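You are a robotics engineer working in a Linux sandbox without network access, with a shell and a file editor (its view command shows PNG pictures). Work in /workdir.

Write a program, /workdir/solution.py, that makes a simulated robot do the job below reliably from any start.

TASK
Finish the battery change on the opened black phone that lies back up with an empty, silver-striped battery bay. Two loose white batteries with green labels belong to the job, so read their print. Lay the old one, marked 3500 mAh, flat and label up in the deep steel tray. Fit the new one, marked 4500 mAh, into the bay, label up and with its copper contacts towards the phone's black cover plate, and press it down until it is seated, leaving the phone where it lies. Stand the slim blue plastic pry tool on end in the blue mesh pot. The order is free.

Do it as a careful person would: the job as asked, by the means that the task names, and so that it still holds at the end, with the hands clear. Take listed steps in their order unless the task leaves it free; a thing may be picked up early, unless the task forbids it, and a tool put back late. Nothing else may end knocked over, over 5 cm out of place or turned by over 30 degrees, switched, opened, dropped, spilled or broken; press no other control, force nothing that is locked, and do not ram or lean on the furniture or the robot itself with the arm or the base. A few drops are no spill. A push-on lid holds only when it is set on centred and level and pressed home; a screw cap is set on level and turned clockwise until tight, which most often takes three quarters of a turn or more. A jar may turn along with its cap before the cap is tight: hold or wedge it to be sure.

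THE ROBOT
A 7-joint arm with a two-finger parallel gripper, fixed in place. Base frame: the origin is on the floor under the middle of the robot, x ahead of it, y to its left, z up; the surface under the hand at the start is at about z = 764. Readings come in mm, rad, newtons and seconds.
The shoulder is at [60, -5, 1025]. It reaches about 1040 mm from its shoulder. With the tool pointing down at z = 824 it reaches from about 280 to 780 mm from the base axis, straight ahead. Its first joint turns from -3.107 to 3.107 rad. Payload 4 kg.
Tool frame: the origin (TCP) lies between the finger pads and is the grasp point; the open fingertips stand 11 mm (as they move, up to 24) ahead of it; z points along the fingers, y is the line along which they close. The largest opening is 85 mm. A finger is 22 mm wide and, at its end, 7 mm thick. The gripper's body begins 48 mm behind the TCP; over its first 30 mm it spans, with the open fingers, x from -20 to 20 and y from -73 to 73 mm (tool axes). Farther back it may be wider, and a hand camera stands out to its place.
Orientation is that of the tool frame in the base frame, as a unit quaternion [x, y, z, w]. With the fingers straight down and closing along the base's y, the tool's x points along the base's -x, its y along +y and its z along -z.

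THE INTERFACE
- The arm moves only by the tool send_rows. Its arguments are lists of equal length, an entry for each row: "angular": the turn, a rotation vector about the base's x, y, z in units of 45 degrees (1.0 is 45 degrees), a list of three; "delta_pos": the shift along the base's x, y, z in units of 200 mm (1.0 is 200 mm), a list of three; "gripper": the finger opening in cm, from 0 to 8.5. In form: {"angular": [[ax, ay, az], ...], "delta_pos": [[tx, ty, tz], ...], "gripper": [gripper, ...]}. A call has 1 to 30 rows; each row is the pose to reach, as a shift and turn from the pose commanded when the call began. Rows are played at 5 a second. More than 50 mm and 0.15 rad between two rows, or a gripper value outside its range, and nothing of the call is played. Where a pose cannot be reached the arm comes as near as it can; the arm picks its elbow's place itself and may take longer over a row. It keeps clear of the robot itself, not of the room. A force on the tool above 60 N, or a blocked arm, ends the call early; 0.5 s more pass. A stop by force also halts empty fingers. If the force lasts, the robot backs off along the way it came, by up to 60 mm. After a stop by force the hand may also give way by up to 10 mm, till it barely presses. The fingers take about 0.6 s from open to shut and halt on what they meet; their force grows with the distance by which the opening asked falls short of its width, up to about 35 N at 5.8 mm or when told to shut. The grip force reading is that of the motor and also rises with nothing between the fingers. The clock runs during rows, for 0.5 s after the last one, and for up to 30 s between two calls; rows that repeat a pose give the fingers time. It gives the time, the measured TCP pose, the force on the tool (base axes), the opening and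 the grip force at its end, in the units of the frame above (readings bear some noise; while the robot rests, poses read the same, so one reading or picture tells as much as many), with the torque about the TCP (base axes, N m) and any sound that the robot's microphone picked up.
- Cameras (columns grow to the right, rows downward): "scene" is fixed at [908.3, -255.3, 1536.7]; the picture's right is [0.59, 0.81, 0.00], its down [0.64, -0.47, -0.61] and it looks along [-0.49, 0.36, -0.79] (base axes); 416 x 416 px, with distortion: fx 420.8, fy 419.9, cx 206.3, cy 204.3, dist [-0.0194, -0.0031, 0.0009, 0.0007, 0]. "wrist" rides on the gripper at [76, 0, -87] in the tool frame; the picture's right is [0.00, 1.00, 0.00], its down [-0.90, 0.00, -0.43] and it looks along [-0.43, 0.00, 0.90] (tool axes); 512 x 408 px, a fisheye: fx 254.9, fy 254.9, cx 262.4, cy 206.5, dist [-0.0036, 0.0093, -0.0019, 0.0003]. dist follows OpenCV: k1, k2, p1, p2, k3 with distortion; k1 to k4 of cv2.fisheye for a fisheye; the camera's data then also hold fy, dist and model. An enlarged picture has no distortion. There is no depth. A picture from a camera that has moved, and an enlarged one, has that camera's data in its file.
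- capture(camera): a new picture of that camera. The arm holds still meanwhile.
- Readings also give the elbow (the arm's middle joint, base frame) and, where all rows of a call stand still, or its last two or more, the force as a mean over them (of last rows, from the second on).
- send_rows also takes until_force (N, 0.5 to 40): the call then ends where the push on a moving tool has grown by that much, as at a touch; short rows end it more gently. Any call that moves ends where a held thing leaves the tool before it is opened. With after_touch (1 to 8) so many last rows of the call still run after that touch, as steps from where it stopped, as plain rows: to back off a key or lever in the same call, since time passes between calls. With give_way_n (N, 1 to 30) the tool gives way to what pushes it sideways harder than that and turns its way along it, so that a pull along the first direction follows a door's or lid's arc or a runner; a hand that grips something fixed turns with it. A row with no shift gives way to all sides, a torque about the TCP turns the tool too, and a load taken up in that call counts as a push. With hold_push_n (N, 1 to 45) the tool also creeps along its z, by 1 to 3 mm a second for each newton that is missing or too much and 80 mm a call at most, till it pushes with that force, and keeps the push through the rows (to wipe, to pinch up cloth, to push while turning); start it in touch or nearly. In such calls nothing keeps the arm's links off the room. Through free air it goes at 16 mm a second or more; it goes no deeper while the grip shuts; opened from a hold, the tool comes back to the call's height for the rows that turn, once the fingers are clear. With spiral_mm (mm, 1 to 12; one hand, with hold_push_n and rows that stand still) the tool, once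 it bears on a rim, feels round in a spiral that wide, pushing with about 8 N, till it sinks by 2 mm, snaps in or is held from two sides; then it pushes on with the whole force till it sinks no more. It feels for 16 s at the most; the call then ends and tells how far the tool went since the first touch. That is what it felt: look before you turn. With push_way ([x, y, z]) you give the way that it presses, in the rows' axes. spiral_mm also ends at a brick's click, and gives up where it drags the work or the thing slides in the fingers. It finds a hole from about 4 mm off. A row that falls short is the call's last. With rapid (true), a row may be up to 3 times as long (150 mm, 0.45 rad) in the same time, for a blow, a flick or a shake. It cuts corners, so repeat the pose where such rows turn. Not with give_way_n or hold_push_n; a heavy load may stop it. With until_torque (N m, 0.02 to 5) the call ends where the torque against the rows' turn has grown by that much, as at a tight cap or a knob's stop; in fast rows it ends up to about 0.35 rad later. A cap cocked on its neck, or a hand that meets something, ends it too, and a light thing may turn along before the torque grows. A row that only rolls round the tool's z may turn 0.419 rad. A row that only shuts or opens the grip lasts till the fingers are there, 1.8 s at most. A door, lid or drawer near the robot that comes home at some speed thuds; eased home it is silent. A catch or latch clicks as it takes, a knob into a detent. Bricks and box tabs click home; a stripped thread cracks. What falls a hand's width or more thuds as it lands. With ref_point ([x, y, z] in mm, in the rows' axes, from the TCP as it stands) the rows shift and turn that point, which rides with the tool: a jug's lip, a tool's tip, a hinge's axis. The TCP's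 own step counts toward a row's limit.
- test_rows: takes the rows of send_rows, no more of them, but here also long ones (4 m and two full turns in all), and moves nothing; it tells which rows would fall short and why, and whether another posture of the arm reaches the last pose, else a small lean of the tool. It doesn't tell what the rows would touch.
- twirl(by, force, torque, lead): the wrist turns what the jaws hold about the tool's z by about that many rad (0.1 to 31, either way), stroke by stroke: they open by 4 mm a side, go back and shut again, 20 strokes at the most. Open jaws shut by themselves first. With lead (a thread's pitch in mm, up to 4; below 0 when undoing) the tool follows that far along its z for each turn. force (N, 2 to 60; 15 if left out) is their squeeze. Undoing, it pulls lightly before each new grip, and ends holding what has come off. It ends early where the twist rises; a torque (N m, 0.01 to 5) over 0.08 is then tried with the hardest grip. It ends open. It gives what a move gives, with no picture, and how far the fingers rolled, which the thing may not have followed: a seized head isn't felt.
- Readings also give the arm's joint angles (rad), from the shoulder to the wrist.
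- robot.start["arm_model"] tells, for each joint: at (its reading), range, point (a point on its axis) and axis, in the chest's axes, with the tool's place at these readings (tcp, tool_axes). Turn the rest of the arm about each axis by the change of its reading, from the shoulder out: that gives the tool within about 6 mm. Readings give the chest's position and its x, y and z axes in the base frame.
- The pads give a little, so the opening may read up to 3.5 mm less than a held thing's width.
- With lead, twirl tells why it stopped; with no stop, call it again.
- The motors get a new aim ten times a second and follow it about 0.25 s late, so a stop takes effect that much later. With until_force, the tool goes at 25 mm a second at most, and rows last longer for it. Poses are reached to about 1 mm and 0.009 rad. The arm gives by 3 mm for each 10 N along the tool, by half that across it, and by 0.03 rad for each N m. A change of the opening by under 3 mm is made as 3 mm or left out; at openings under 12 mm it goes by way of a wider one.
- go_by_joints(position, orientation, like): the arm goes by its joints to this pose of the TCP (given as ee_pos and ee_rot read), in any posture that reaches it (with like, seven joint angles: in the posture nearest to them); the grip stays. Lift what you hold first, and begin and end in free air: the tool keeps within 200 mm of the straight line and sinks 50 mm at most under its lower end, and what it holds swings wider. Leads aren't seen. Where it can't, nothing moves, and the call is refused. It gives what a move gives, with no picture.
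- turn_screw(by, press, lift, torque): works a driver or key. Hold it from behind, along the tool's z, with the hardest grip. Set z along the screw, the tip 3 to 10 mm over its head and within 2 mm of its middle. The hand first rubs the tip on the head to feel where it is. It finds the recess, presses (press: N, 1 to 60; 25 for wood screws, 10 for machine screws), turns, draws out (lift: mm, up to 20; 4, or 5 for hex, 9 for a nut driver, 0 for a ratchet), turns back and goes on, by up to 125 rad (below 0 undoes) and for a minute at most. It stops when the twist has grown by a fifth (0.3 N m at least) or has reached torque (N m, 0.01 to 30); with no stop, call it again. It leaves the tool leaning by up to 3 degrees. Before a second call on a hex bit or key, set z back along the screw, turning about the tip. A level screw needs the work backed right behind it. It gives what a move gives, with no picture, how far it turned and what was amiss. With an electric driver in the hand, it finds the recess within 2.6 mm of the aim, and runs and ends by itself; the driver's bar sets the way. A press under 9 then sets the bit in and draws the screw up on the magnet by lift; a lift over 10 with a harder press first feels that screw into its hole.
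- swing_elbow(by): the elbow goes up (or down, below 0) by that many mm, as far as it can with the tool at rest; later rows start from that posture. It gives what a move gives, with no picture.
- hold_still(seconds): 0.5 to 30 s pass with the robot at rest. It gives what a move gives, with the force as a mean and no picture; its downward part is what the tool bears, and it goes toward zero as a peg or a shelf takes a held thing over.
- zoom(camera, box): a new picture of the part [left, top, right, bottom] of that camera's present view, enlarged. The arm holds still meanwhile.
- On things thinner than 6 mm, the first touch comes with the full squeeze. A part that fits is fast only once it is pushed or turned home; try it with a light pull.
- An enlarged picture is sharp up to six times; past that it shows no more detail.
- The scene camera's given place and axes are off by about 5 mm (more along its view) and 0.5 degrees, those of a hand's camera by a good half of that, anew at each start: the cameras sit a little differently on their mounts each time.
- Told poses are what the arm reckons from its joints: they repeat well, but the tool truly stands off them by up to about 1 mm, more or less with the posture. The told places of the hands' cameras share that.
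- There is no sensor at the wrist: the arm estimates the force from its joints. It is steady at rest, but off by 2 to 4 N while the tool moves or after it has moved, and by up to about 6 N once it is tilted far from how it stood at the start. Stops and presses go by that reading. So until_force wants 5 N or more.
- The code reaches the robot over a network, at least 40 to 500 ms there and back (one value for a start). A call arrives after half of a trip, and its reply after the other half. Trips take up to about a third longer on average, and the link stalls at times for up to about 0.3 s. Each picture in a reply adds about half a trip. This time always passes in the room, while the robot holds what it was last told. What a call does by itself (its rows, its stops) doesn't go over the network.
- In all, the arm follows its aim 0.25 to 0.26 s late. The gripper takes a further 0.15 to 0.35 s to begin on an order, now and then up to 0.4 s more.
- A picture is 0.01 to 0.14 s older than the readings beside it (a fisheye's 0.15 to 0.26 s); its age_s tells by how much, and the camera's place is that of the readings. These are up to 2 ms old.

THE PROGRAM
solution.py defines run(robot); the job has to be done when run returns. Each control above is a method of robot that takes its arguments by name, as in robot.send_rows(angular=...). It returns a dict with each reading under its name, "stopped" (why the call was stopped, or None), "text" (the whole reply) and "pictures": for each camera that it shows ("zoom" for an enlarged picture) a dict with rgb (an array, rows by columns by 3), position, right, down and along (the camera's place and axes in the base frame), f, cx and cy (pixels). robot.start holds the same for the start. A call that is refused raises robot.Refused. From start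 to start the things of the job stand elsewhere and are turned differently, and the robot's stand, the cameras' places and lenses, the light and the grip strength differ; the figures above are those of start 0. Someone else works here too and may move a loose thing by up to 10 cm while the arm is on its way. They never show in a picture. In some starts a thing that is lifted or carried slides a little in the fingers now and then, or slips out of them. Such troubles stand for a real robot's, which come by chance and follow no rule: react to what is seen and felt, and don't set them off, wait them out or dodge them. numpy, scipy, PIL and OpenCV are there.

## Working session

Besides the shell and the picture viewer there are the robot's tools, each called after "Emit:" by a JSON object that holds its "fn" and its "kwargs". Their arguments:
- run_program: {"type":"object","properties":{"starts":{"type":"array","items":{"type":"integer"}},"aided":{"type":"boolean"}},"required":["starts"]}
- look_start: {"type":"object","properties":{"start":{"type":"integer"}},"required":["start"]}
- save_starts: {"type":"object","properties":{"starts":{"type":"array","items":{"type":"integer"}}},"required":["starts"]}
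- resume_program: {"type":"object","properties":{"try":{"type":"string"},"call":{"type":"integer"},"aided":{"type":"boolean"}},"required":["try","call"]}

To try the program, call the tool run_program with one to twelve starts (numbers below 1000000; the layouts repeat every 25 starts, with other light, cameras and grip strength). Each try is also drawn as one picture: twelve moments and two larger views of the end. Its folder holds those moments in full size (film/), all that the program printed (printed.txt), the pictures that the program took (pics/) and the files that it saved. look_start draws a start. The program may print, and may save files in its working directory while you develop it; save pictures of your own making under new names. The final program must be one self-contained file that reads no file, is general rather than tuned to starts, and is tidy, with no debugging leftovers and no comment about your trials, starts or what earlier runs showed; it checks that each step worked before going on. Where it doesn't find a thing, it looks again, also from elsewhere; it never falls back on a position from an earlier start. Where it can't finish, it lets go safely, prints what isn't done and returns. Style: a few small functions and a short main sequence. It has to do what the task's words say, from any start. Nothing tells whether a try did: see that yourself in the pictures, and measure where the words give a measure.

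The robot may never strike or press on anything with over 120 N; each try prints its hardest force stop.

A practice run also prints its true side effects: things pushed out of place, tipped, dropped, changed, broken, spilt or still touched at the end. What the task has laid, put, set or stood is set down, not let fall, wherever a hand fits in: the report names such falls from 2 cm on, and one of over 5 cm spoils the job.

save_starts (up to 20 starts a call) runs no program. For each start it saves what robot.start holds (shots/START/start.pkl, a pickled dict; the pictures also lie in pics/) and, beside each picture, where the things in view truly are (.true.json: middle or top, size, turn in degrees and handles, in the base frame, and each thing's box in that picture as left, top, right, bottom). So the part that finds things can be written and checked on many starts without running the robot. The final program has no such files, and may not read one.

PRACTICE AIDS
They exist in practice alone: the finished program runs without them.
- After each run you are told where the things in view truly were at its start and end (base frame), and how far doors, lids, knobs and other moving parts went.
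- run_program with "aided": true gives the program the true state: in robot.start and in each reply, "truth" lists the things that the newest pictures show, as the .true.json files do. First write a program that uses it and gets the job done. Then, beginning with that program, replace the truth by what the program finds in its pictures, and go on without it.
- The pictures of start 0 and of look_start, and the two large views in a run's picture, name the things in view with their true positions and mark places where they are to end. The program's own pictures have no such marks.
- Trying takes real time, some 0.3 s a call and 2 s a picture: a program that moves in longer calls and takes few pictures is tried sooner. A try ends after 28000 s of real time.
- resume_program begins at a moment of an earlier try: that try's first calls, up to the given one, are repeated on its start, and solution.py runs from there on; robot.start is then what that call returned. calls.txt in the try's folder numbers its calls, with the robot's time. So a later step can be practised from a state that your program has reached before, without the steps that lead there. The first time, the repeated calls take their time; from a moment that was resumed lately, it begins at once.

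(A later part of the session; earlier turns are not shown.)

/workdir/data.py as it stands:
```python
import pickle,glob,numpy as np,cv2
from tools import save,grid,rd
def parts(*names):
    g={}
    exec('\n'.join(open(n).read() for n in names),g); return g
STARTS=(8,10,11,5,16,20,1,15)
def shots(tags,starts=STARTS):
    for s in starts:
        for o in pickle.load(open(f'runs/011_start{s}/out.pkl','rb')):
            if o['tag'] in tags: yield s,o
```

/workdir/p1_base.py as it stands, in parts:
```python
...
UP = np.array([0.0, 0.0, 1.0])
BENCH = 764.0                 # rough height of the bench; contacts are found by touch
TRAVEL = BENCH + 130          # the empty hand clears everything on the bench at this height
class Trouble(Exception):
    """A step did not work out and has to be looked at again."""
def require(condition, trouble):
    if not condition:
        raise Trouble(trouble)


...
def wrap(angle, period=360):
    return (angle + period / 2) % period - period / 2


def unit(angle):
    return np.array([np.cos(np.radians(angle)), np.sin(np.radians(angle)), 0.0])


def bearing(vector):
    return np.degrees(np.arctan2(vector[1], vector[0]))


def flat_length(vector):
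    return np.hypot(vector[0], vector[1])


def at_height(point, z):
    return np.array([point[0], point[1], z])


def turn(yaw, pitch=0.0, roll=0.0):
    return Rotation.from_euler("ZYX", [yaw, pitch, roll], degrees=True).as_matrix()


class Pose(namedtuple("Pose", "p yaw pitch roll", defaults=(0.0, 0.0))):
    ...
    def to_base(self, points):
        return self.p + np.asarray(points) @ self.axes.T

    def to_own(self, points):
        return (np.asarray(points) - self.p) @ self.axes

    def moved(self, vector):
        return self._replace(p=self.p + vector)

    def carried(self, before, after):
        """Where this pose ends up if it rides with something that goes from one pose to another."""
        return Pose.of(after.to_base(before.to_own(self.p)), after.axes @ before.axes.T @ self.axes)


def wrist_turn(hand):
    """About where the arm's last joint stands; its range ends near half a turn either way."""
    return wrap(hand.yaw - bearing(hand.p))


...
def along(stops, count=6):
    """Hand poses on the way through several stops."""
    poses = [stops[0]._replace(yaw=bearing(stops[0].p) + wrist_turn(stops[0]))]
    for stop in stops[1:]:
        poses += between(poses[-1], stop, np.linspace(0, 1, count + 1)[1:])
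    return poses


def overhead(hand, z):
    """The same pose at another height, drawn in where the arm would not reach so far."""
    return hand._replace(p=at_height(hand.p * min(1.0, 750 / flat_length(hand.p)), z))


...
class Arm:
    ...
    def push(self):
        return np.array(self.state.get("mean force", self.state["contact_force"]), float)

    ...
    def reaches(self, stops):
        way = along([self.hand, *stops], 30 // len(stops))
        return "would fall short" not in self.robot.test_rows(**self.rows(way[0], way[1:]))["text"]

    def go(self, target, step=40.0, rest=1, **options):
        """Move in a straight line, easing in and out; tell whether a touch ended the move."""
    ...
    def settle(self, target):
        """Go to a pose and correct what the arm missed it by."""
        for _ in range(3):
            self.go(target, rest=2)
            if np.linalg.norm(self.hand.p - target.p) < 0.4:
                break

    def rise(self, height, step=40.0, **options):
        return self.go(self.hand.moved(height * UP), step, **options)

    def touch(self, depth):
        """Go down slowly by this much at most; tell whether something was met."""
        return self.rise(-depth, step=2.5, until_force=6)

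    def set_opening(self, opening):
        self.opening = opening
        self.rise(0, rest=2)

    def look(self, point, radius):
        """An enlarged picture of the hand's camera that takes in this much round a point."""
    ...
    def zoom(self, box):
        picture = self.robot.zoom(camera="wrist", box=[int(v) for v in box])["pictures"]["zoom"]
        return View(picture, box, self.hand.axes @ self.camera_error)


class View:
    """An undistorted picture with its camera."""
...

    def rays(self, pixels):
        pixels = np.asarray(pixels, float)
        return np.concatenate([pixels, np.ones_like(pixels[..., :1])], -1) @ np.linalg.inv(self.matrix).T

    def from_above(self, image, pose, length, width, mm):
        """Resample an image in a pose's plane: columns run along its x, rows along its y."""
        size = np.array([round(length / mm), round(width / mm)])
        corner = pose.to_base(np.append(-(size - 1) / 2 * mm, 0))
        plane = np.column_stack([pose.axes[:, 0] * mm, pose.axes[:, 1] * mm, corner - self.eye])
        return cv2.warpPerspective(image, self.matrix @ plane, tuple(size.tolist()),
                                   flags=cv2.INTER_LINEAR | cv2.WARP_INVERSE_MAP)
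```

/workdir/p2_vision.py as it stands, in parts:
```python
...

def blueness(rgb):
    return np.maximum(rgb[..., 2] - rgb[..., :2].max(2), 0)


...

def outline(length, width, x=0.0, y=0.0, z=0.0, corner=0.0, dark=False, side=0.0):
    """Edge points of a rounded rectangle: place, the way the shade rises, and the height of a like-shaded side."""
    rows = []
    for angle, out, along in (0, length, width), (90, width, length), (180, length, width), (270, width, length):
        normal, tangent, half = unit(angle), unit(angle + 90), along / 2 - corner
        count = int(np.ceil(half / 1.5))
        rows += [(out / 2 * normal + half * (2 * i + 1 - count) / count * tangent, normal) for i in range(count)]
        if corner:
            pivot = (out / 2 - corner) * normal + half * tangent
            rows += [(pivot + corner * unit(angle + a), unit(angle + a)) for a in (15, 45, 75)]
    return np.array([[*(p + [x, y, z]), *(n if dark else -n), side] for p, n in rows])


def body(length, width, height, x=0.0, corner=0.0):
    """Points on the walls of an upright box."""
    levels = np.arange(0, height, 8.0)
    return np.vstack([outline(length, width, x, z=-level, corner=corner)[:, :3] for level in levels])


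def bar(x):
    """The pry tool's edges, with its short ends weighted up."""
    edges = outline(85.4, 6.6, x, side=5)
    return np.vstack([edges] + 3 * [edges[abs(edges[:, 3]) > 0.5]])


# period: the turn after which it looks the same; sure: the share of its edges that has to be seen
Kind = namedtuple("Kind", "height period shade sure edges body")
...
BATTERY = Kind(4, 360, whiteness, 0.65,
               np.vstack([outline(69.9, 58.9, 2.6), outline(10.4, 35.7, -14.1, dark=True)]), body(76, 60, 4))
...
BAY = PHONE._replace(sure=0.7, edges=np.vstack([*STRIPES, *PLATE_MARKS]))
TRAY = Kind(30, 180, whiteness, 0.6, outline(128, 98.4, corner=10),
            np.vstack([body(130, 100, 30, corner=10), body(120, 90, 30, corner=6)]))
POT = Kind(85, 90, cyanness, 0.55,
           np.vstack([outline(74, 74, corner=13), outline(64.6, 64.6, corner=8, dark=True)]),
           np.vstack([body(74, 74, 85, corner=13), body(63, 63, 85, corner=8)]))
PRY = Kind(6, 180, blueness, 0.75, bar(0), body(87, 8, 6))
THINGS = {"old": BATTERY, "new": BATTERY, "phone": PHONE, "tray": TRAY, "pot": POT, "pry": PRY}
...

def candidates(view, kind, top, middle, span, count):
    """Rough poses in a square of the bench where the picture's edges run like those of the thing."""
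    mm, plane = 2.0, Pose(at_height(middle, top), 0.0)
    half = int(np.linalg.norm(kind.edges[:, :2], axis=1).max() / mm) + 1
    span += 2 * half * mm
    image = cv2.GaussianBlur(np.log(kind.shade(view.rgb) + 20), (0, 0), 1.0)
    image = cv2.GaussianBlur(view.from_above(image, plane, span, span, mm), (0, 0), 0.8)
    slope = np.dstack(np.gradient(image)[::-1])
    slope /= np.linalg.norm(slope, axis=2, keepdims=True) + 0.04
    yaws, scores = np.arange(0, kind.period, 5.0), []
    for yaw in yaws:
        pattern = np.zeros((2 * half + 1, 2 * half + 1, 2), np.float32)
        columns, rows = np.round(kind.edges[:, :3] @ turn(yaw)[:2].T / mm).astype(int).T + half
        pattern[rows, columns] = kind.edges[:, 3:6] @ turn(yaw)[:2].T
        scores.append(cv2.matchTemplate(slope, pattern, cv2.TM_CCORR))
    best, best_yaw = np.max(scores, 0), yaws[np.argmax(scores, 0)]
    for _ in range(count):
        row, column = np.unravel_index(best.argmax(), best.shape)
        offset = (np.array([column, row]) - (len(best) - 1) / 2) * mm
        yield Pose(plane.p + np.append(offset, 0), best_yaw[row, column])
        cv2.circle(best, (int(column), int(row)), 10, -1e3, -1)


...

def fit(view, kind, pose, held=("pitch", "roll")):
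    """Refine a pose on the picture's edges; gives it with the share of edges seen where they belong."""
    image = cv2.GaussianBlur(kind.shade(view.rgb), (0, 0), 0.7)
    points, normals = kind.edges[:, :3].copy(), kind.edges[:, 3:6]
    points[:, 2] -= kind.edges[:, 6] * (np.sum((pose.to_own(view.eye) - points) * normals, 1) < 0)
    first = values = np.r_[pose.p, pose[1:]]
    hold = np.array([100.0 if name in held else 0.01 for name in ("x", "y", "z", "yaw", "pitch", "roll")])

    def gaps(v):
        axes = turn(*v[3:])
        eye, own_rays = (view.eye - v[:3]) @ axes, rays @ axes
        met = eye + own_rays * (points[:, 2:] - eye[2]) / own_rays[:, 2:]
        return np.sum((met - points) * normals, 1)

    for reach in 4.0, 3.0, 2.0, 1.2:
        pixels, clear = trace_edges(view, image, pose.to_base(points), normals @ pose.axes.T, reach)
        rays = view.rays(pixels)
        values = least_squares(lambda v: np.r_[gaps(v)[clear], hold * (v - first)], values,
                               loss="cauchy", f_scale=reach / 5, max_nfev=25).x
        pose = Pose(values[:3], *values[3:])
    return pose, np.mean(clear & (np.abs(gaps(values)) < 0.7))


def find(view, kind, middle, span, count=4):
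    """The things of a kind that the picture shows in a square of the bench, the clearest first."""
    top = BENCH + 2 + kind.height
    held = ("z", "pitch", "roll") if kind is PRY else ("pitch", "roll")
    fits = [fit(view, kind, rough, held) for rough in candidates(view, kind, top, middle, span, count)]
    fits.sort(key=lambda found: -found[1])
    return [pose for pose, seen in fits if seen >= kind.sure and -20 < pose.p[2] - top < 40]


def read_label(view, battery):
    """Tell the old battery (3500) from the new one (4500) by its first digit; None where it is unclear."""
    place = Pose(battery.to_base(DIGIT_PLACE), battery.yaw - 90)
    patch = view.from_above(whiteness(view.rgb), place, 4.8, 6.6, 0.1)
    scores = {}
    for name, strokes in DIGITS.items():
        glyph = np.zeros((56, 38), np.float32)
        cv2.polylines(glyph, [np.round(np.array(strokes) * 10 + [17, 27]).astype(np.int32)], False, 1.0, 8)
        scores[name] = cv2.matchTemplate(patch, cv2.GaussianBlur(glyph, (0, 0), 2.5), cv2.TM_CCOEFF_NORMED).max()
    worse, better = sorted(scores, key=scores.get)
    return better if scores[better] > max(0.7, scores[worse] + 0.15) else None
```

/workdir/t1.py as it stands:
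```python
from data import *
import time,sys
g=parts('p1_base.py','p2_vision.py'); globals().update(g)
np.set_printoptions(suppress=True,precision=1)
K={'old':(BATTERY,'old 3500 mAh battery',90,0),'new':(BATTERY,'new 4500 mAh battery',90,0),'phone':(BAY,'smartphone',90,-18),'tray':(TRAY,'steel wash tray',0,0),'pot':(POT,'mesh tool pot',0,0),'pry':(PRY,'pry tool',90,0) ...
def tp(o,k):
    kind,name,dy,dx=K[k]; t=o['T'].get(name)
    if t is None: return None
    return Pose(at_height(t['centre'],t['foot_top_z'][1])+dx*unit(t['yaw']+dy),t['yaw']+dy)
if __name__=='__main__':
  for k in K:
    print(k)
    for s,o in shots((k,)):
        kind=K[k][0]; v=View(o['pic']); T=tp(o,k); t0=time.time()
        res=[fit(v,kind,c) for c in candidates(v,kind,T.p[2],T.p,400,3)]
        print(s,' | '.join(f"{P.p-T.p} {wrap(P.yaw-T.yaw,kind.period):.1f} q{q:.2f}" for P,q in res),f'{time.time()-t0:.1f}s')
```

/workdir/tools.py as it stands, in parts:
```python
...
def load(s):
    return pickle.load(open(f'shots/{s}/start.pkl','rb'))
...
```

```bash
cd /workdir && python - <<'E'
s=open('p2_vision.py').read()
s=s.replace('''def blueness(rgb):
    return np.maximum(rgb[..., 2] - rgb[..., :2].max(2), 0)
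''','''def deep_blue(rgb):
    hue, saturation, value = cv2.split(cv2.cvtColor(cv2.GaussianBlur(rgb, (0, 0), 0.8), cv2.COLOR_RGB2HSV))
    return np.float32((hue > 213) & (hue < 250) & (saturation > 0.35) & (value > 40))
''')
a=s.index("def bar(x)"); b=s.index("# period: the turn")
s=s[:a]+s[b:]
s=s.replace("PRY = Kind(6, 180, blueness, 0.75, bar(0), body(87, 8, 6))","PRY = Kind(6, 180, deep_blue, None, None, body(87, 8, 6))")
s=s.replace("TRAY = Kind(30, 180, whiteness, 0.6,","TRAY = Kind(30, 180, whiteness, 0.7,")
s=s.replace(", dark=False, side=0.0):",", dark=False):").replace('''"""Edge points of a rounded rectangle: place, the way the shade rises, and the height of a like-shaded side."""''','''"""Edge points of a rounded rectangle, each with the way the shade rises there."""''').replace("*(n if dark else -n), side]","*(n if dark else -n)]")
s=s.replace('''    points, normals = kind.edges[:, :3].copy(), kind.edges[:, 3:6]
    points[:, 2] -= kind.edges[:, 6] * (np.sum((pose.to_own(view.eye) - points) * normals, 1) < 0)
''','''    points, normals = kind.edges[:, :3], kind.edges[:, 3:]
''').replace("kind.edges[:, 3:6]","kind.edges[:, 3:]")
s=s.replace('''def fit(view, kind, pose, held=("pitch", "roll")):''','''def fit(view, kind, pose, level=True):''')
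s=s.replace('''    hold = np.array([100.0 if name in held else 0.01 for name in ("x", "y", "z", "yaw", "pitch", "roll")])''','''    hold = np.array(4 * [0.01] + 2 * [100.0 if level else 0.05])''')
a=s.index("def find("); b=s.index("def read_label")
s=s[:a]+'''def blue_bars(view, middle, span):
    """Pose, length and width of each deep blue patch, as it appears at the height of a point."""
    mm = 0.4
    mask = np.uint8(view.from_above(deep_blue(view.rgb), Pose(middle, 0.0), span, span, mm) > 0.5)
    for contour in cv2.findContours(mask, cv2.RETR_EXTERNAL, cv2.CHAIN_APPROX_SIMPLE)[0]:
        centre, sides, angle = cv2.minAreaRect(contour)
        if cv2.contourArea(contour) * mm ** 2 > 25:
            place = middle + np.append((np.array(centre) - (len(mask) - 1) / 2) * mm, 0)
            yield Pose(place, angle + 90 * (sides[1] > sides[0])), (max(sides) + 1) * mm, (min(sides) + 1) * mm


def find(view, kind, middle, span):
    """The things of a kind that the picture shows in a square of the bench, the clearest first."""
    top = BENCH + 2 + kind.height
    if kind is PRY:
        bars = blue_bars(view, at_height(middle, top - 2), span + 90)
        return [pose.moved(3 * UP) for pose, length, width in bars if 80 < length < 96 and 4 < width < 14]
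    fits = [fit(view, kind, rough) for rough in candidates(view, kind, top, middle, span, 4)]
    fits.sort(key=lambda found: -found[1])
    return [pose for pose, seen in fits if seen >= kind.sure and -20 < pose.p[2] - top < 40]


'''+s[b:]
open('p2_vision.py','w').write(s)
E
cat > t10.py <<'E'
from t1 import *
import pickle
cam=pickle.load(open('cam.pkl','rb'))
for s in STARTS:
  line=[]
  for s,o in shots(('survey','tray','old','phone','new','pry','pot'),(s,)):
    v=View(o['pic'],None,o['axes']@cam[s]); T=tp(o,'pry')
    for P,l,w in blue_bars(v,np.array([600,100,770.]),800):
        if T is not None and flat_length(P.p-T.p)<8: line.append(f"{o['tag'][:3]}:{T.to_own(P.p)[:2]}{wrap(P.yaw-T.yaw,180):.1f} {l:.0f}x{w:.1f}")
        elif 70<l<105 and w<20: line.append(f"FALSE {o['tag']} {P.p[:2]} {l:.0f}x{w:.1f}")
  print(s,' '.join(line))
E
python t10.py
```

```text
8 sur:[1.1 0.5]-0.5 85x8.8 sur:[ 1.7 -0.4]-0.0 84x8.4 pry:[0.6 0.6]0.0 87x8.0 pot:[3.2 1. ]0.2 82x8.5
10 sur:[-0.1  0.9]0.5 84x7.7 sur:[-4.2  1.2]1.3 82x7.4 new:[-1.9  0.4]-0.0 88x7.8 pry:[-0.2 -0.4]0.2 87x8.0 pot:[ 0.3 -0. ]-0.1 86x9.0
11 sur:[ 2.2 -0.7]0.1 86x8.9 sur:[ 3.3 -2.5]-0.2 84x8.8 new:[ 0.9 -0.4]1.7 84x9.5 pry:[1.5 0.3]0.8 87x7.8 pot:[0.2 0.5]1.6 89x9.1
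5 sur:[-1.9 -0.1]-0.0 90x10.5 sur:[ 0.3 -0. ]-1.3 87x11.8 pho:[-4.5  0.3]0.2 79x8.8 new:[ 0.6 -0.2]-0.0 86x10.1 pry:[0.4 0.2]-0.2 87x9.2
16 sur:[-1.8  2.3]-1.1 85x8.1 sur:[-0.9  3.8]-1.0 84x7.9 pho:[6.6 1.7]-1.2 72x7.9 new:[0.5 0.7]-0.5 86x8.5 pry:[-0.3  0.7]-1.1 87x7.9 pot:[-2.1  0.3]-1.5 88x8.4
20 sur:[ 3.4 -1. ]-0.1 84x8.5 sur:[ 3.6 -1. ]-0.6 85x9.8 new:[ 1.9 -0.4]0.3 84x8.1 pry:[ 0.9 -0.2]0.0 87x7.9 pot:[ 0.8 -0.8]2.4 87x10.7
1 sur:[-0.3  0.6]-0.2 87x7.9 sur:[-0.7  0.6]-0.8 85x8.8 pho:[ 7.9 -0.1]-0.2 70x8.8 new:[1.2 0.3]-0.9 84x7.8 pry:[0.1 0.3]-0.1 86x7.8 pot:[-0.1  0.3]0.1 86x8.7
15 sur:[2.2 1.5]-0.3 86x8.9 sur:[-0.9  0. ]-0.6 87x8.3 new:[0.5 0.4]-2.1 82x10.2 pry:[0.6 0.1]-0.7 86x7.9 pot:[-1.   1.6]-1.1 80x8.7
```

```bash
cd /workdir && python - <<'E'
s=open('p2_vision.py').read()
a=s.index("def find("); b=s.index("def read_label")
s=s[:a]+'''def find(view, kind, middle, span):
    """The things of a kind that the picture shows in a level square round a point, the clearest first."""
    if kind is PRY:
        bars = blue_bars(view, middle - 3 * UP, span + 90)
        return [pose.moved(3 * UP) for pose, length, width in bars if 80 < length < 96 and 4 < width < 14]
    fits = [fit(view, kind, rough, kind is not BATTERY) for rough in candidates(view, kind, middle, span)]
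    fits.sort(key=lambda found: -found[1])
    return [pose for pose, seen in fits if seen >= kind.sure and -20 < pose.p[2] - middle[2] < 40]


'''+s[b:]
s=s.replace("def candidates(view, kind, top, middle, span, count):","def candidates(view, kind, middle, span):").replace("Pose(at_height(middle, top), 0.0)","Pose(middle, 0.0)").replace("for _ in range(count):\n        row","for _ in range(4):\n        row")
open('p2_vision.py','w').write(s)
s=open('p1_base.py').read()
s=s.replace('''    def rays(self, pixels):''','''    def shows(self, points):
        pixels = self.pixels(points)
        return bool(np.all((pixels > 0) & (pixels < self.rgb.shape[1::-1])))

    def rays(self, pixels):''')
open('p1_base.py','w').write(s)
E
cat > p3_plan.py <<'E'


# ---------------------------------------------------------------- the hand's shape

def tip_reach(opening):
    """How far the fingertips stand ahead of the TCP."""
    return float(np.interp(opening, [20, 40, 60, 70, 85], [24.2, 22.4, 18.8, 16.1, 11.0]))


def hand_parts(opening):
    """Boxes round one half of the hand: from and to in x, in the distance from its middle plane, and in z."""
    jaw = opening / 2
    return np.array([[-11, 11, jaw, jaw + 8, -tip_reach(opening), -6], [-11, 11, jaw, jaw + 13, -6, 8],
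                     [-13, 13, jaw, jaw + 21, 8, 20], [-13, 13, 0, jaw + 32, 20, 30],
                     [-18, 18, 0, min(jaw + 48, 75), 30, 48], [-20, 20, 0, 75, 48, 86], [-55, 97, 0, 45, 84, 170]])


def gap_to(boxes, points):
    points = np.column_stack([points[:, 0], abs(points[:, 1]), points[:, 2]])[:, None]
    outside = np.maximum(np.maximum(boxes[:, 0::2] - points, points - boxes[:, 1::2]), 0)
    return np.linalg.norm(outside, axis=2).min(initial=np.inf)


def grasp(thing, kind, place, flip, pitch, opening):
    """The hand astride a thing, with the lowest edge of its fingertips level with the thing's underside."""
    corner = turn(flip, pitch) @ [11 * np.sign(pitch), 0, -tip_reach(opening)]
    hand = Pose(np.array([place, 0, -kind.height]) - corner, flip, pitch)
    return hand.carried(Pose(np.zeros(3), 0.0), thing)


def levelled(pose):
    return Pose(pose.p, pose.yaw) if pose.lean < 2.5 else pose


# ---------------------------------------------------------------- what is known about the bench

class Bench:
    """Where the things of the job were last seen, and which of them is in the hand."""

    def __init__(self, arm):
        self.arm, self.poses, self.load = arm, {}, None

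    def which_battery(self, pose):
        for name in "old", "new":
            if name in self.poses and flat_length(self.poses[name].p - pose.p) < 8:
                return name
        view = self.arm.look(pose.p, 55)
        return read_label(view, fit(view, BATTERY, pose, level=False)[0])

    def overlook(self, point, height):
        """Look down on a point, with all of the hand on its near side, and note the things in view."""
        place = max(flat_length(point) - 100, 350) * unit(bearing(point))
        self.arm.go(Pose(at_height(place, BENCH + height), bearing(point), -15), rest=2)
        view = self.arm.look(at_height(point, BENCH), height)
        for name in "old", "phone", "tray", "pot", "pry":
            kind = THINGS[name]
            found = find(view, kind, at_height(point, BENCH + 3 + kind.height), 2 * height)
            found = [pose for pose in found if view.shows(pose.to_base(kind.body))]
            for pose in found if kind is BATTERY else found[:1]:
                self.poses[self.which_battery(pose) if kind is BATTERY else name] = pose
        self.poses.pop(None, None)

    def search(self, names):
        for radius, azimuth in (610, 20), (610, -5), (610, 45), (450, 45), (450, 10), (450, -25), (640, -25), (680, 10):
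            if all(name in self.poses for name in names):
                break
            self.overlook(radius * unit(azimuth), 350)

    def locate(self, name):
        """Take a fresh look at a thing, and search for it if it is no longer near where it was."""
        last = self.poses.pop(name, None)
        if last is not None:
            self.overlook(last.p, 190)
        if name not in self.poses:
            self.search([name])
            require(name in self.poses, f"nothing that looks like the {name} thing is to be seen")
        return self.poses[name]

    def confirm(self, name, kind=None):
        """Measure a thing closely from where the hand is."""
        kind, last = kind or THINGS[name], self.poses[name]
        view = self.arm.look(last.p, np.abs(kind.body[:, :2]).max() + 20)
        found = find(view, kind, last.p, 30)
        require(found, f"{name} is not where it was")
        self.poses[name] = found[0]._replace(yaw=last.yaw + wrap(found[0].yaw - last.yaw, kind.period))
        return self.poses[name]

    def front(self):
        """The robot's side of the row that the things form along the bench: the hand may lean that way."""
        places = np.array([pose.p[:2] for pose in self.poses.values()])
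        across = np.linalg.svd(places - places.mean(0))[2][1]
        return bearing(-across * np.sign(across @ places.mean(0)))

    def clearance(self, hands, opening, but, floor=0.0):
        """The least distance from the hand, with its load, to the other things' parts above a height."""
        points = np.vstack([np.zeros((0, 3))] + [pose.to_base(THINGS[name].body)
                                                 for name, pose in self.poses.items() if name != but])
        points = points[points[:, 2] > floor]
        gaps = [gap_to(hand_parts(opening), hand.to_own(points)) for hand in hands]
        if self.load:
            half = THINGS[but].body.max(0)
            box = np.array([[-half[0], half[0], 0, half[1], -THINGS[but].height, 0]])
            gaps += [gap_to(box, self.load.pose_with(hand).to_own(points)) for hand in hands]
        return min(gaps)


class Load:
    """A thing in the fingers. Its pose is kept as if the hand still stood where it took hold."""

    def __init__(self, arm, name, pose):
        self.arm, self.name, self.hand, self.width = arm, name, arm.hand, arm.width
        self.pose = self.origin = pose
        self.view = arm.look(pose.p, 65)

    @property
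    def held(self):
        return abs(self.arm.width - self.width) < 3

    def pose_with(self, hand):
        return self.pose.carried(self.hand, hand)

    def hand_for(self, target):
        return self.hand.carried(self.pose, target)

    def measure(self):
        """See how the thing sits in the fingers now."""
        require(self.held, f"{self.name} slipped out of the fingers")
        self.view.rgb = self.arm.zoom(self.view.box).rgb
        self.pose = self.pry_pose() if self.name == "pry" else self.battery_pose()

    def battery_pose(self):
        pose, seen = fit(self.view, BATTERY, self.pose, level=False)
        if seen < BATTERY.sure:
            found = find(self.view, BATTERY, self.pose.p, 60)
            require(found, f"{self.name} is not to be seen in the fingers")
            pose = found[0]
        return pose

    def pry_pose(self):
        """It can only slide along itself and swing round the pads; the look of its two ends tells how far."""
        rest = Pose(self.origin.p, self.hand.yaw)
        middle = rest.moved(-3 * UP)
        bars = [(middle.to_own(pose.p), length) for pose, length, _ in blue_bars(self.view, middle.p, 150)]
        ends = [(place[0] - length / 2, place[0] + length / 2) for place, length in bars if abs(place[1]) < 4]
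        require(ends, "pry is not to be seen in the fingers")
        pads, eye = middle.to_own(self.hand.to_base([-8, 0, -21])) * [1, 0, 0], middle.to_own(self.view.eye)

        def swung(slide, pitch):
            return Pose(pads + turn(0, pitch) @ ([slide, 0, 0] - pads), 0.0, pitch)

        def misfit(values):
            rays = swung(*values).to_base([[-44, 0, 0], [44, 0, 0]]) - eye
            return eye[0] - rays[:, 0] * eye[2] / rays[:, 2] - [np.min(ends), np.max(ends)]

        own = swung(*least_squares(misfit, [0.0, 0.0]).x)
        return Pose(middle.to_base(own.to_base(3 * UP)), rest.yaw, own.pitch)
E
cat > p4_task.py <<'E'


# ---------------------------------------------------------------- picking, carrying and setting down

JAWS = {"old": 68.0, "new": 68.0, "pry": 17.0}      # the opening with which a thing is approached and let go


def calibrate(bench):
    """Find how the camera sits on the hand, from the phone as it is seen from three sides."""
    arm, phone = bench.arm, bench.locate("phone")
    places, terms = [], []
    for side, pitch in (0, 0), (-60, -20), (-120, 0):
        hand = Pose(phone.p, bearing(phone.p) + side, pitch)
        arm.go(hand.moved(hand.axes @ [-20, 0, 125]), rest=2)
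        places.append(bench.confirm("phone", BAY).p)
        terms.append(np.hstack([np.eye(3), arm.hand.axes]))
    solution, misfit = np.linalg.lstsq(np.vstack(terms), np.hstack(places), rcond=None)[:2]
    require(misfit[0] < 2, "the phone was moved while it was being measured")
    arm.camera_error += solution[3:]
    bench.poses["phone"] = bench.poses["phone"]._replace(p=solution[:3])


def choose_grasp(bench, name, options):
    """Of (cost, hand) options, the best that is clear of the neighbours and within reach."""
    underside, ranked = bench.poses[name].p[2] - THINGS[name].height, []
    for cost, hand in options:
        room = bench.clearance(along([overhead(hand, TRAVEL), hand]), JAWS[name], name, underside + 1.5)
        if room > 1.5:
            ranked.append((cost + 12 / room + 4 * (abs(wrist_turn(hand)) > 165), hand))
    for _, hand in sorted(ranked, key=lambda option: option[0]):
        if bench.arm.reaches([overhead(hand, TRAVEL), hand.moved(30 * UP), hand.moved(-5 * UP)]):
            return hand
    raise Trouble(f"there is no room to take hold of {name}")


def pick(bench, name, hand):
    """Come down astride a thing until the fingertips touch, grip it and lift it clear."""
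    arm, kind, planned = bench.arm, THINGS[name], levelled(bench.poses[name])
    arm.opening = JAWS[name]
    arm.go(overhead(hand, TRAVEL))
    arm.go(hand.moved(30 * UP), rest=2)
    pose = levelled(bench.confirm(name))
    arm.settle(hand.carried(planned, pose).moved(7 * UP))
    require(arm.touch(18), f"the fingers met nothing beside {name}")
    require(flat_length(bench.confirm(name).p - pose.p) < 4, f"{name} has been moved")
    if kind is PRY:
        lowest = arm.hand.to_base([[x, 0, -tip_reach(JAWS[name])] for x in (-11, 11)])[:, 2].min()
        pose = pose._replace(p=at_height(pose.p, lowest + kind.height))
    arm.rise(-2)
    arm.set_opening(0)
    require(abs(arm.width - 2 * kind.body[:, 1].max()) < 3, f"the fingers missed {name}")
    bench.load = Load(arm, name, pose)
    arm.rise(7, step=1.5)
    arm.rise(13, step=5, rest=2)
    bench.load.measure()


def way_to(bench, hand):
    """Stops on the lowest way to a pose on which hand and load clear everything."""
    start = bench.arm.hand
    for z in np.arange(max(start.p[2], hand.p[2]), BENCH + 260, 15):
        stops = [overhead(start, z), overhead(hand, z)]
        if bench.clearance(along(stops, 20), bench.load.width, bench.load.name) > 10:
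            break
    return stops + [hand]


def bring(bench, name, kind, standoff):
    """Carry the load to where the camera sees its destination, and follow that if it has been moved."""
    for _ in range(2):
        for stop in way_to(bench, standoff(bench.poses[name])):
            bench.arm.go(stop, step=25, rest=2)
        try:
            return bench.confirm(name, kind)
        except Trouble:
            bench.locate(name)
    raise Trouble(f"{name} could not be made out from close by")


def set_down(bench, target, height):
    """Lower the load onto a pose from this height above it, by touch, and let go."""
    arm, load = bench.arm, bench.load
    for stop in way_to(bench, load.hand_for(target).moved(height * UP)):
        arm.go(stop, step=20)
    load.measure()
    arm.go(load.hand_for(target).moved(height * UP))
    arm.go(load.hand_for(target).moved(8 * UP), step=10, rest=2)
    load.measure()
    arm.settle(load.hand_for(target).moved(8 * UP))
    require(arm.touch(20), f"{load.name} met nothing to rest on")
    let_go(bench)


def let_go(bench):
    arm, load = bench.arm, bench.load
    bench.poses[load.name], bench.load = load.pose_with(arm.hand), None
    arm.set_opening(JAWS[load.name])
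    arm.rise(10, step=4)
    withdraw(arm)


def withdraw(arm):
    arm.go(overhead(arm.hand, max(arm.hand.p[2] + 30, TRAVEL)), step=25)


def recover(bench):
    """After a trouble: put back what is still held and take the hand clear."""
    arm, load = bench.arm, bench.load
    if load and load.held:
        for stop in way_to(bench, load.hand.moved(20 * UP)):
            arm.go(stop, step=25)
        arm.touch(35)
        let_go(bench)
    elif load:
        bench.poses[load.name], bench.load = load.pose_with(arm.hand), None
        withdraw(arm)
    else:
        arm.set_opening(max(arm.opening, arm.width + 8) if arm.width < 77 else 85)
        withdraw(arm)


# ---------------------------------------------------------------- the batteries

def pick_battery(bench, name, goal=None):
    """Grip across its width, near its middle, with the camera on the open side where that is possible."""
    battery, options = levelled(bench.poses[name]), []
    for place, flip, pitch in product((0, 8, -8, 16, -16, 24, -24), (0, 180), (0, 12, -12)):
        hand = grasp(battery, BATTERY, place, flip, pitch, JAWS[name])
        cost = abs(place) / 8 + abs(pitch) / 4 + (abs(wrap(hand.yaw - bench.front())) > 90)
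        options.append((cost + 4 * bool(goal and abs(wrist_turn(hand.carried(battery, goal))) > 165), hand))
    pick(bench, name, choose_grasp(bench, name, options))


def behind(bench, target, height):
    """The hand held back from a battery's target, so that the camera sees past the battery."""
    hand = bench.load.hand_for(target)
    return hand.moved(height * UP - 70 * unit(hand.yaw))


def in_tray(bench, tray):
    """The old battery's pose on the tray's floor: crosswise, so that the fingers have room."""
    targets = [Pose(tray.p - 22 * UP, tray.yaw + side) for side in (90, -90)]
    return min(targets, key=lambda target: abs(wrist_turn(bench.load.hand_for(target))))


def old_is_laid(bench):
    battery = bench.locate("old")
    tray = bench.poses.get("tray") or bench.locate("tray")
    corners = tray.to_own(battery.to_base(BATTERY.body))
    return battery.lean < 6 and np.all(np.abs(corners[:, :2]) < [62, 47]) and corners[:, 2].max() < -10


def lay_old(bench):
    pick_battery(bench, "old")
    tray = bring(bench, "tray", TRAY, lambda tray: behind(bench, in_tray(bench, tray), 75))
    set_down(bench, in_tray(bench, tray), 45)


def new_is_in_bay(bench):
    battery, bay = bench.poses["new"], bench.poses["phone"]
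    corners = bay.to_own(battery.to_base(BATTERY.body))
    return np.all(np.abs(corners[:, :2]) < [41, 32]) and abs(wrap(battery.yaw - bay.yaw)) < 3


def new_is_seated(bench):
    bench.locate("new")
    require("phone" in bench.poses or bench.locate("phone"), "")
    return new_is_in_bay(bench) and "snap" in bench.arm.sounds


def press_home(bench):
    """Press on the battery's middle with shut fingers, harder step by step, until it snaps in."""
    arm, bay = bench.arm, bench.poses["phone"]
    hand = Pose(bay.p + tip_reach(0) * UP, bearing(bay.p))
    arm.opening = 0
    arm.go(overhead(hand, TRAVEL))
    arm.go(hand.moved(30 * UP), rest=2)
    require(flat_length(bench.confirm("new").p - bay.p) < 5, "the phone has been moved")
    arm.go(hand.moved(8 * UP))
    require(arm.touch(18), "the fingers did not meet the battery")
    for _ in range(14):
        if "snap" in arm.sounds or arm.push[2] > 48:
            break
        arm.rise(-2.5, rest=2)
    arm.rise(30, step=8)
    withdraw(arm)


def fit_new(bench):
    if not new_is_in_bay(bench):
        pick_battery(bench, "new", bench.poses["phone"])
        bay = bring(bench, "phone", BAY, lambda bay: behind(bench, bay, 45))
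        set_down(bench, bay.moved(4 * UP), 20)
        bench.locate("new")
        require(new_is_in_bay(bench), "the new battery did not drop into the bay")
    press_home(bench)


# ---------------------------------------------------------------- the pry tool

def pick_pry(bench):
    """Grip it near one end with the hand leaning back, so that it can be stood up without the hand lying flat."""
    pry, options = bench.poses["pry"], []
    for end, pitch in product((0, 180), (-30, -36, -24, -42)):
        hand = grasp(Pose(pry.p, pry.yaw + end), PRY, -36.5, 0, pitch, JAWS["pry"])
        off_front = abs(wrap(hand.yaw + 180 - bench.front()))
        if off_front < 115:
            options.append((off_front / 60 + abs(pitch + 32) / 6, hand))
    pick(bench, "pry", choose_grasp(bench, "pry", options))


def in_pot(pot, side):
    """The pry tool's pose on the pot's floor, leaning a little towards the wall away from the hand."""
    foot = Pose(pot.to_base([0, 0, -POT.height]) - 8 * unit(side), side, 82)
    return foot.moved(foot.axes @ [-43.5, 0, 0])


def choose_side(bench, pot):
    """The side of the pot from which the hand stands the pry tool in: square to a wall, on the open side."""
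    def cost(side):
        return abs(wrap(side - bench.front())) / 45 + abs(wrap(side - pot.yaw, 90)) / 15

    for side in sorted(pot.yaw + np.arange(0, 360, 15), key=cost):
        hand = bench.load.hand_for(in_pot(pot, side))
        if abs(wrap(side - bench.front())) < 100 and abs(wrist_turn(hand)) < 165 \
                and bench.arm.reaches(way_to(bench, hand.moved(100 * UP)) + [hand]):
            return side
    raise Trouble("the pot is out of reach")


def pry_stands(bench):
    pot = bench.locate("pot")
    view = bench.arm.look(pot.p, 75)
    for pose, length, _ in blue_bars(view, pot.p, 130):
        ends = pot.to_own(pose.to_base([[-length / 2, 0, 0], [length / 2, 0, 0]]))
        if np.abs(ends[:, :2]).max() < 36:
            return True
    return False


def stand_pry(bench):
    bench.locate("pry")
    pick_pry(bench)
    side = choose_side(bench, bench.poses["pot"])
    pot = bring(bench, "pot", POT, lambda pot: bench.load.hand_for(in_pot(pot, side)).moved(100 * UP))
    set_down(bench, in_pot(pot, side), 100)


# ---------------------------------------------------------------- the job

JOBS = {"the new battery is not seated in the bay": (new_is_seated, fit_new),
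        "the old battery does not lie in the tray": (old_is_laid, lay_old),
        "the pry tool does not stand in the pot": (pry_stands, stand_pry)}


def attempt(bench, step):
    """Run a step; after a trouble, leave the hand empty and clear."""
    try:
        return step(bench)
    except Trouble as trouble:
        print("trouble:", trouble)
    for _ in range(3):
        try:
            return recover(bench)
        except Trouble as trouble:
            print("trouble while getting clear:", trouble)


def work_on(is_done, do):
    def step(bench):
        if not is_done(bench):
            do(bench)
            require(is_done(bench), "it does not look done")
        return True
    return step


def run(robot):
    bench = Bench(Arm(robot))
    bench.arm.go(overhead(bench.arm.hand, BENCH + 350))
    bench.search(THINGS)
    any(attempt(bench, lambda b: calibrate(b) or True) for _ in range(3))
    undone = list(JOBS)
    for _ in range(3):
        undone = [job for job in undone if not any(attempt(bench, work_on(*JOBS[job])) for _ in range(2))]
    print("\n".join("not done: " + job for job in undone) or "all done")
E
cat > dbg.py <<'E'


# ---- debugging wrappers (not in the final program)
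np.set_printoptions(suppress=True, precision=1, linewidth=200)
def _f(v):
    if isinstance(v, Pose): return f"{v.p} {v.yaw:.1f} {v.pitch:.1f} {v.roll:.1f}"
    if isinstance(v, (Bench, Arm, Load, Kind)) or callable(v) or isinstance(v, (list, dict)): return ""
    return str(v)
_A = []
def _log(owner, name, extra=None):
    fn = getattr(owner, name) if owner else globals()[name]
    def w(*a, **k):
        r = fn(*a, **k)
        arm = _A[0]
        print(f"{arm.state['t']:.0f}", name, *[x for x in map(_f, a) if x], '->', _f(r), extra(arm, *a) if extra else '')
        return r
    setattr(owner, name, w) if owner else globals().__setitem__(name, w)
_init = Arm.__init__
def _i(self, robot): _init(self, robot); _A[:] = [self]
Arm.__init__ = _i
_st = lambda arm, *a: f"hand {_f(arm.hand)} w {arm.width} F {arm.push} {arm.sounds}"
_log(Bench, 'locate'); _log(Bench, 'confirm'); _log(Arm, 'touch', _st); _log(Arm, 'set_opening', _st)
_log(Load, 'measure', lambda arm, l: f"in hand {_f(l.pose.carried(l.hand, Pose(np.zeros(3), 0.)))} w {arm.width}")
_log(None, 'calibrate', lambda arm, b: arm.camera_error); _log(None, 'choose_grasp'); _log(None, 'choose_side')
_log(None, 'new_is_in_bay', lambda arm, b: _f(b.poses['new'].carried(b.poses['phone'], Pose(np.zeros(3), 0.))))
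_log(None, 'press_home', _st)
_rise = Arm.rise
def _r(self, h, *a, **k):
    r = _rise(self, h, *a, **k)
    if h == -2.5: print('   press', self.hand.p, self.push, self.sounds)
    return r
Arm.rise = _r
E
cat > build.sh <<'E'
cat p1_base.py p2_vision.py p3_plan.py p4_task.py > final.py
if [ "$1" = final ]; then cp final.py solution.py; else cat final.py dbg.py > solution.py; fi
python -m pyflakes final.py 2>/dev/null; python -c "import ast;ast.parse(open('solution.py').read());exec(open('solution.py').read())"; wc -l final.py
E
sh build.sh
```

```text
822 final.py
```

Emit:
{"fn": "run_program", "kwargs": {"starts": [3]}}

```text
start 3: the program crashed; ended at 402 s after 191 calls; force stops 0; side effects: phone a battery is still touched; picture: runs/013_start3/film.png
truly, at the start (base frame, mm): old 3500 mAh battery middle [615.0, 262.0, 766.0], turned -45.0 degrees; inside of the steel wash tray top [460.0, 159.0, 767.0], turned -46.0 degrees; smartphone middle [629.0, 120.0, 770.0], turned -45.0 degrees; pry tool middle [637.0, 0.0, 770.0], turned -38.0 degrees; blue tool pot top [728.0, -77.0, 767.0], turned -45.0 degrees; mesh tool pot middle [728.0, -77.0, 808.0], turned -45.0 degrees; small work mat top [658.0, 73.0, 767.0], turned -45.0 degrees; steel wash tray middle [460.0, 159.0, 779.0], turned -46.0 degrees; new 4500 mAh battery middle [747.0, 90.0, 769.0], turned -45.0 degrees; board shield middle [664.0, 155.0, 773.0], turned -45.0 degrees; thick usb plug middle [871.0, -170.0, 774.0], turned 25.0 degrees
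truly, at the end (base frame, mm): old 3500 mAh battery middle [528.0, -45.0, 1099.0], turned 85.0 degrees; inside of the steel wash tray top [460.0, 159.0, 767.0], turned -46.0 degrees; smartphone middle [629.0, 121.0, 770.0], turned -45.0 degrees; pry tool middle [637.0, 1.0, 770.0], turned -38.0 degrees; blue tool pot top [728.0, -77.0, 767.0], turned -45.0 degrees; mesh tool pot middle [728.0, -77.0, 808.0], turned -45.0 degrees; small work mat top [658.0, 73.0, 767.0], turned -45.0 degrees; steel wash tray middle [460.0, 159.0, 779.0], turned -46.0 degrees; new 4500 mAh battery middle [645.0, 148.0, 776.0], turned -23.0 degrees; board shield middle [664.0, 155.0, 773.0], turned -45.0 degrees
truly, parts that move: heat button slides from 0 (shut) to 2 (open) mm: -0 at the start, -0 to -0 on the way, -0 at the end; vacuum button slides from 0 (shut) to 2 (open) mm: -0 at the start, -0 to -0 on the way, -0 at the end; white phone charging port slides from 0 (shut) to 0 (open) mm: 0 at the start, 0 to 0 on the way, 0 at the end; shallow bench drawer slides from 0 (shut) to 270 (open) mm: 0 at the start, 0 to 0 on the way, 0 at the end; white phone power key slides from 0 (shut) to 0 (open) mm: -0 at the start, -0 to -0 on the way, -0 at the end; bent tweezer leg turns from 0 (shut) to 5 (open) degrees: -0 at the start, -0 to -0 on the way, -0 at the end; earbud case lid turns from 0 (shut) to 100 (open) degrees: -0 at the start, -0 to -0 on the way, -0 at the end; ninety degree key slides from 0 (shut) to 2 (open) mm: -0 at the start, -0 to -0 on the way, -0 at the end

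262 confirm new -> [695.8 130.2 775.7] 45.7 -0.7 11.9 
267 touch 18 -> True hand [698.1 127.9 790.6] -134.7 0.8 -11.8 w 68.6 F [ 0.4 -1.1  2.6] 
267 confirm new -> [695.9 129.9 775.4] 45.6 -0.8 11.9 
271 set_opening 0 -> None hand [699.6 126.  792.4] -134.8 1.1 -11.5 w 60.1 F [ 1.4 -1.9  5.6] 
276 measure -> None in hand [  0.4   0.7 -18.1] 179.8 0.3 -0.3 w 60.1
trouble: stopped in row 6: the held thing left the tool
292 locate new -> [645.8 146.5 777.8] 66.7 0.4 1.4 
trouble: nothing that looks like the phone thing is to be seen
346 set_opening 8.0 -> None hand [ 571.   100.8 1114.2] 9.6 -14.9 0.3 w 7.9 F [-3.1 -0.2  0.3] 
350 locate old -> [546.1 215.9 767.8] 104.9 0.3 -0.1 
350 choose_grasp old -> [542.  231.3 780.4] -75.1 0.0 0.0 
360 confirm old -> [546.8 216.3 766.5] 104.9 -0.6 0.3 
368 touch 18 -> True hand [542.8 232.2 780.8] -75.1 -0.1 -0.1 w 68.3 F [-1.8  0.1  2. ] 
368 confirm old -> [547.  216.  766.3] 104.9 -0.6 0.3 
373 set_opening 0 -> None hand [544.  232.5 783. ] -75.1 -0.0 0.2 w 60.1 F [ 0.  -0.1  8. ] 
378 measure -> None in hand [ 16.5   0.5 -16.6] 179.7 -0.6 0.4 w 60.1
402 locate tray -> [461.3 154.4 796.9] 134.0 -0.0 0.0 
Traceback (most recent call last):
  File "solution.py", line 821, in run
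    undone = [job for job in undone if not any(attempt(bench, work_on(*JOBS[job])) for _ in range(2))]
                                           ~~~^^^^^^^^^^^^^^^^^^^^^^^^^^^^^^^^^^^^^^^^^^^^^^^^^^^^^^^
  File "solution.py", line 821, in <genexpr>
    undone = [job for job in undone if not any(attempt(bench, work_on(*JOBS[job])) for _ in range(2))]
                                               ~~~~~~~^^^^^^^^^^^^^^^^^^^^^^^^^^^^
  File "solution.py", line 795, in attempt
    return step(bench)
  File "solution.py", line 808, in step
    do(bench)
    ~~^^^^^^^
  File "solution.py", line 691, in lay_old
    tray = bring(bench, "tray", TRAY, lambda tray: behind(bench, in_tray(bench, tray), 75))
  File "solution.py", line 607, in bring
    for stop in way_to(bench, standoff(bench.poses[name])):
                ~~~~~~^^^^^^^^^^^^^^^^^^^^^^^^^^^^^^^^^^^^
  File "solution.py", line 601, in way_to
    return stops + [hand]
           ^^^^^
UnboundLocalError: cannot access local variable 'stops' where it is not associated with a value
```

```bash
cd /workdir && head -60 runs/013_start3/printed.txt | cut -c1-170; ls runs/013_start3/pics | head -5; ls runs/013_start3/pics | wc -l
```

```text
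22 locate phone -> [616.4 107.1 775.6] 45.0 0.0 -0.0 
26 confirm phone -> [617.4 107.5 775.8] 44.9 0.0 -0.0 
30 confirm phone -> [617.6 108.8 775.5] 44.9 0.0 -0.0 
35 confirm phone -> [618.2 107.8 776. ] 45.0 0.0 -0.0 
35 calibrate -> None [-0.5  0.3  2.2]
40 locate new -> [747.3  88.4 770.3] 44.9 -0.2 0.6 
40 new_is_in_bay -> False [  78.4 -104.    -4.6] 0.2 -0.2 0.6
40 new_is_in_bay -> False [  78.4 -104.    -4.6] 0.2 -0.2 0.6
40 choose_grasp new -> [747.3  88.4 782.9] -135.1 0.0 0.0 
51 confirm new -> [747.4  88.3 770.1] 45.0 -0.6 0.2 
60 touch 18 -> True hand [747.8  88.3 783.7] -134.7 -0.3 -0.1 w 68.0 F [-1.1  0.9  1.9] 
60 confirm new -> [747.6  88.  769.5] 45.0 -0.7 0.1 
65 set_opening 0 -> None hand [748.8  87.8 786. ] -134.7 -0.0 0.1 w 60.1 F [-0.4  0.3  6.3] 
70 measure -> None in hand [  0.4   0.8 -16.7] 179.9 -0.8 0.3 w 60.1
83 locate phone -> [617.4 107.  773.7] 45.0 0.0 -0.0 
102 locate phone -> [617.5 107.  773.6] 45.0 0.0 -0.0 
trouble: phone could not be made out from close by
119 touch 35 -> True hand [748.7  87.3 786. ] -134.8 0.1 0.0 w 60.1 F [0.9 0.1 2. ] 
121 set_opening 68.0 -> None hand [748.7  87.4 786. ] -134.8 0.1 0.0 w 68.0 F [ 0.9 -0.1  1.4] 
130 locate new -> [748.6  87.1 770.3] 45.1 -0.3 0.7 
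130 new_is_in_bay -> False [  78.4 -105.8   -4.7] 0.3 -0.3 0.7
130 new_is_in_bay -> False [  78.4 -105.8   -4.7] 0.3 -0.3 0.7
130 choose_grasp new -> [748.6  87.1 782.9] -134.9 0.0 0.0 
141 confirm new -> [749.   86.9 769.8] 45.1 -0.7 0.2 
149 touch 18 -> True hand [749.1  86.7 783.7] -135.3 -0.0 0.1 w 68.0 F [-2.5  0.   1.8] 
149 confirm new -> [749.1  86.6 769.6] 45.1 -0.7 0.2 
154 set_opening 0 -> None hand [749.5  87.7 785.9] -135.2 0.2 0.1 w 60.1 F [-1.1  0.1  6. ] 
159 measure -> None in hand [  0.7   0.7 -16.5] -179.8 -0.5 0.3 w 60.1
trouble: stopped in row 6: the held thing left the tool
172 locate old -> [615.7 260.8 767.3] 44.9 0.0 0.3 
172 choose_grasp old -> [615.7 260.8 779.9] -135.1 0.0 0.0 
184 confirm old -> [616.1 260.7 766.6] 45.0 -0.7 0.2 
190 touch 18 -> True hand [616.4 260.8 780.8] -135.3 0.0 -0.1 w 68.3 F [-1.6  1.1  1.7] 
190 confirm old -> [615.8 260.3 766.4] 45.0 -0.7 0.2 
195 set_opening 0 -> None hand [617.2 261.1 783. ] -134.8 -0.0 0.1 w 60.1 F [-1.   0.3  6.9] 
200 measure -> None in hand [  1.1   0.7 -16.3] 180.0 -0.7 0.4 w 60.1
trouble: stopped in row 11: the held thing left the tool
212 locate old -> [545.7 207.6 767.5] 107.0 0.5 -0.4 
212 choose_grasp old -> [536.6 237.5 782.1] -73.0 12.0 0.0 
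222 confirm old -> [546.6 207.9 766.3] 107.0 -0.5 0.3 
227 touch 18 -> True hand [537.6 238.  782.6] -72.9 11.6 0.1 w 68.0 F [ 0.  -0.3  1.4] 
227 confirm old -> [546.6 208.1 766.1] 107.0 -0.5 0.2 
232 set_opening 0 -> None hand [537.1 237.8 785. ] -73.4 11.6 -0.0 w 60.1 F [-2.5 -3.3  7.8] 
237 measure -> None in hand [ 34.4   1.  -11.8] -179.5 11.3 0.3 w 60.1
trouble: stopped in row 5: the held thing left the tool
245 locate pot -> [728.4 -78.3 850.7] 44.9 0.0 0.0 
251 locate new -> [695.9 130.3 776.7] 45.7 0.2 12.1 
251 new_is_in_bay -> False [ 71.3 -38.5   1.7] 0.8 0.2 12.1
251 new_is_in_bay -> False [ 71.3 -38.5   1.7] 0.8 0.2 12.1
251 choose_grasp new -> [697.8 128.5 789.1] -134.3 -0.2 -12.1 
262 confirm new -> [695.8 130.2 775.7] 45.7 -0.7 11.9 
267 touch 18 -> True hand [698.1 127.9 790.6] -134.7 0.8 -11.8 w 68.6 F [ 0.4 -1.1  2.6] 
267 confirm new -> [695.9 129.9 775.4] 45.6 -0.8 11.9 
271 set_opening 0 -> None hand [699.6 126.  792.4] -134.8 1.1 -11.5 w 60.1 F [ 1.4 -1.9  5.6] 
276 measure -> None in hand [  0.4   0.7 -18.1] 179.8 0.3 -0.3 w 60.1
trouble: stopped in row 6: the held thing left the tool
292 locate new -> [645.8 146.5 777.8] 66.7 0.4 1.4 
trouble: nothing that looks like the phone thing is to be seen
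346 set_opening 8.0 -> None hand [ 571.   100.8 1114.2] 9.6 -14.9 0.3 w 7.9 F [-3.1 -0.2  0.3] 
350 locate old -> [546.1 215.9 767.8] 104.9 0.3 -0.1 
000_scene.json
000_scene.png
000_wrist.json
000_wrist.png
004_zoom.json
146
```

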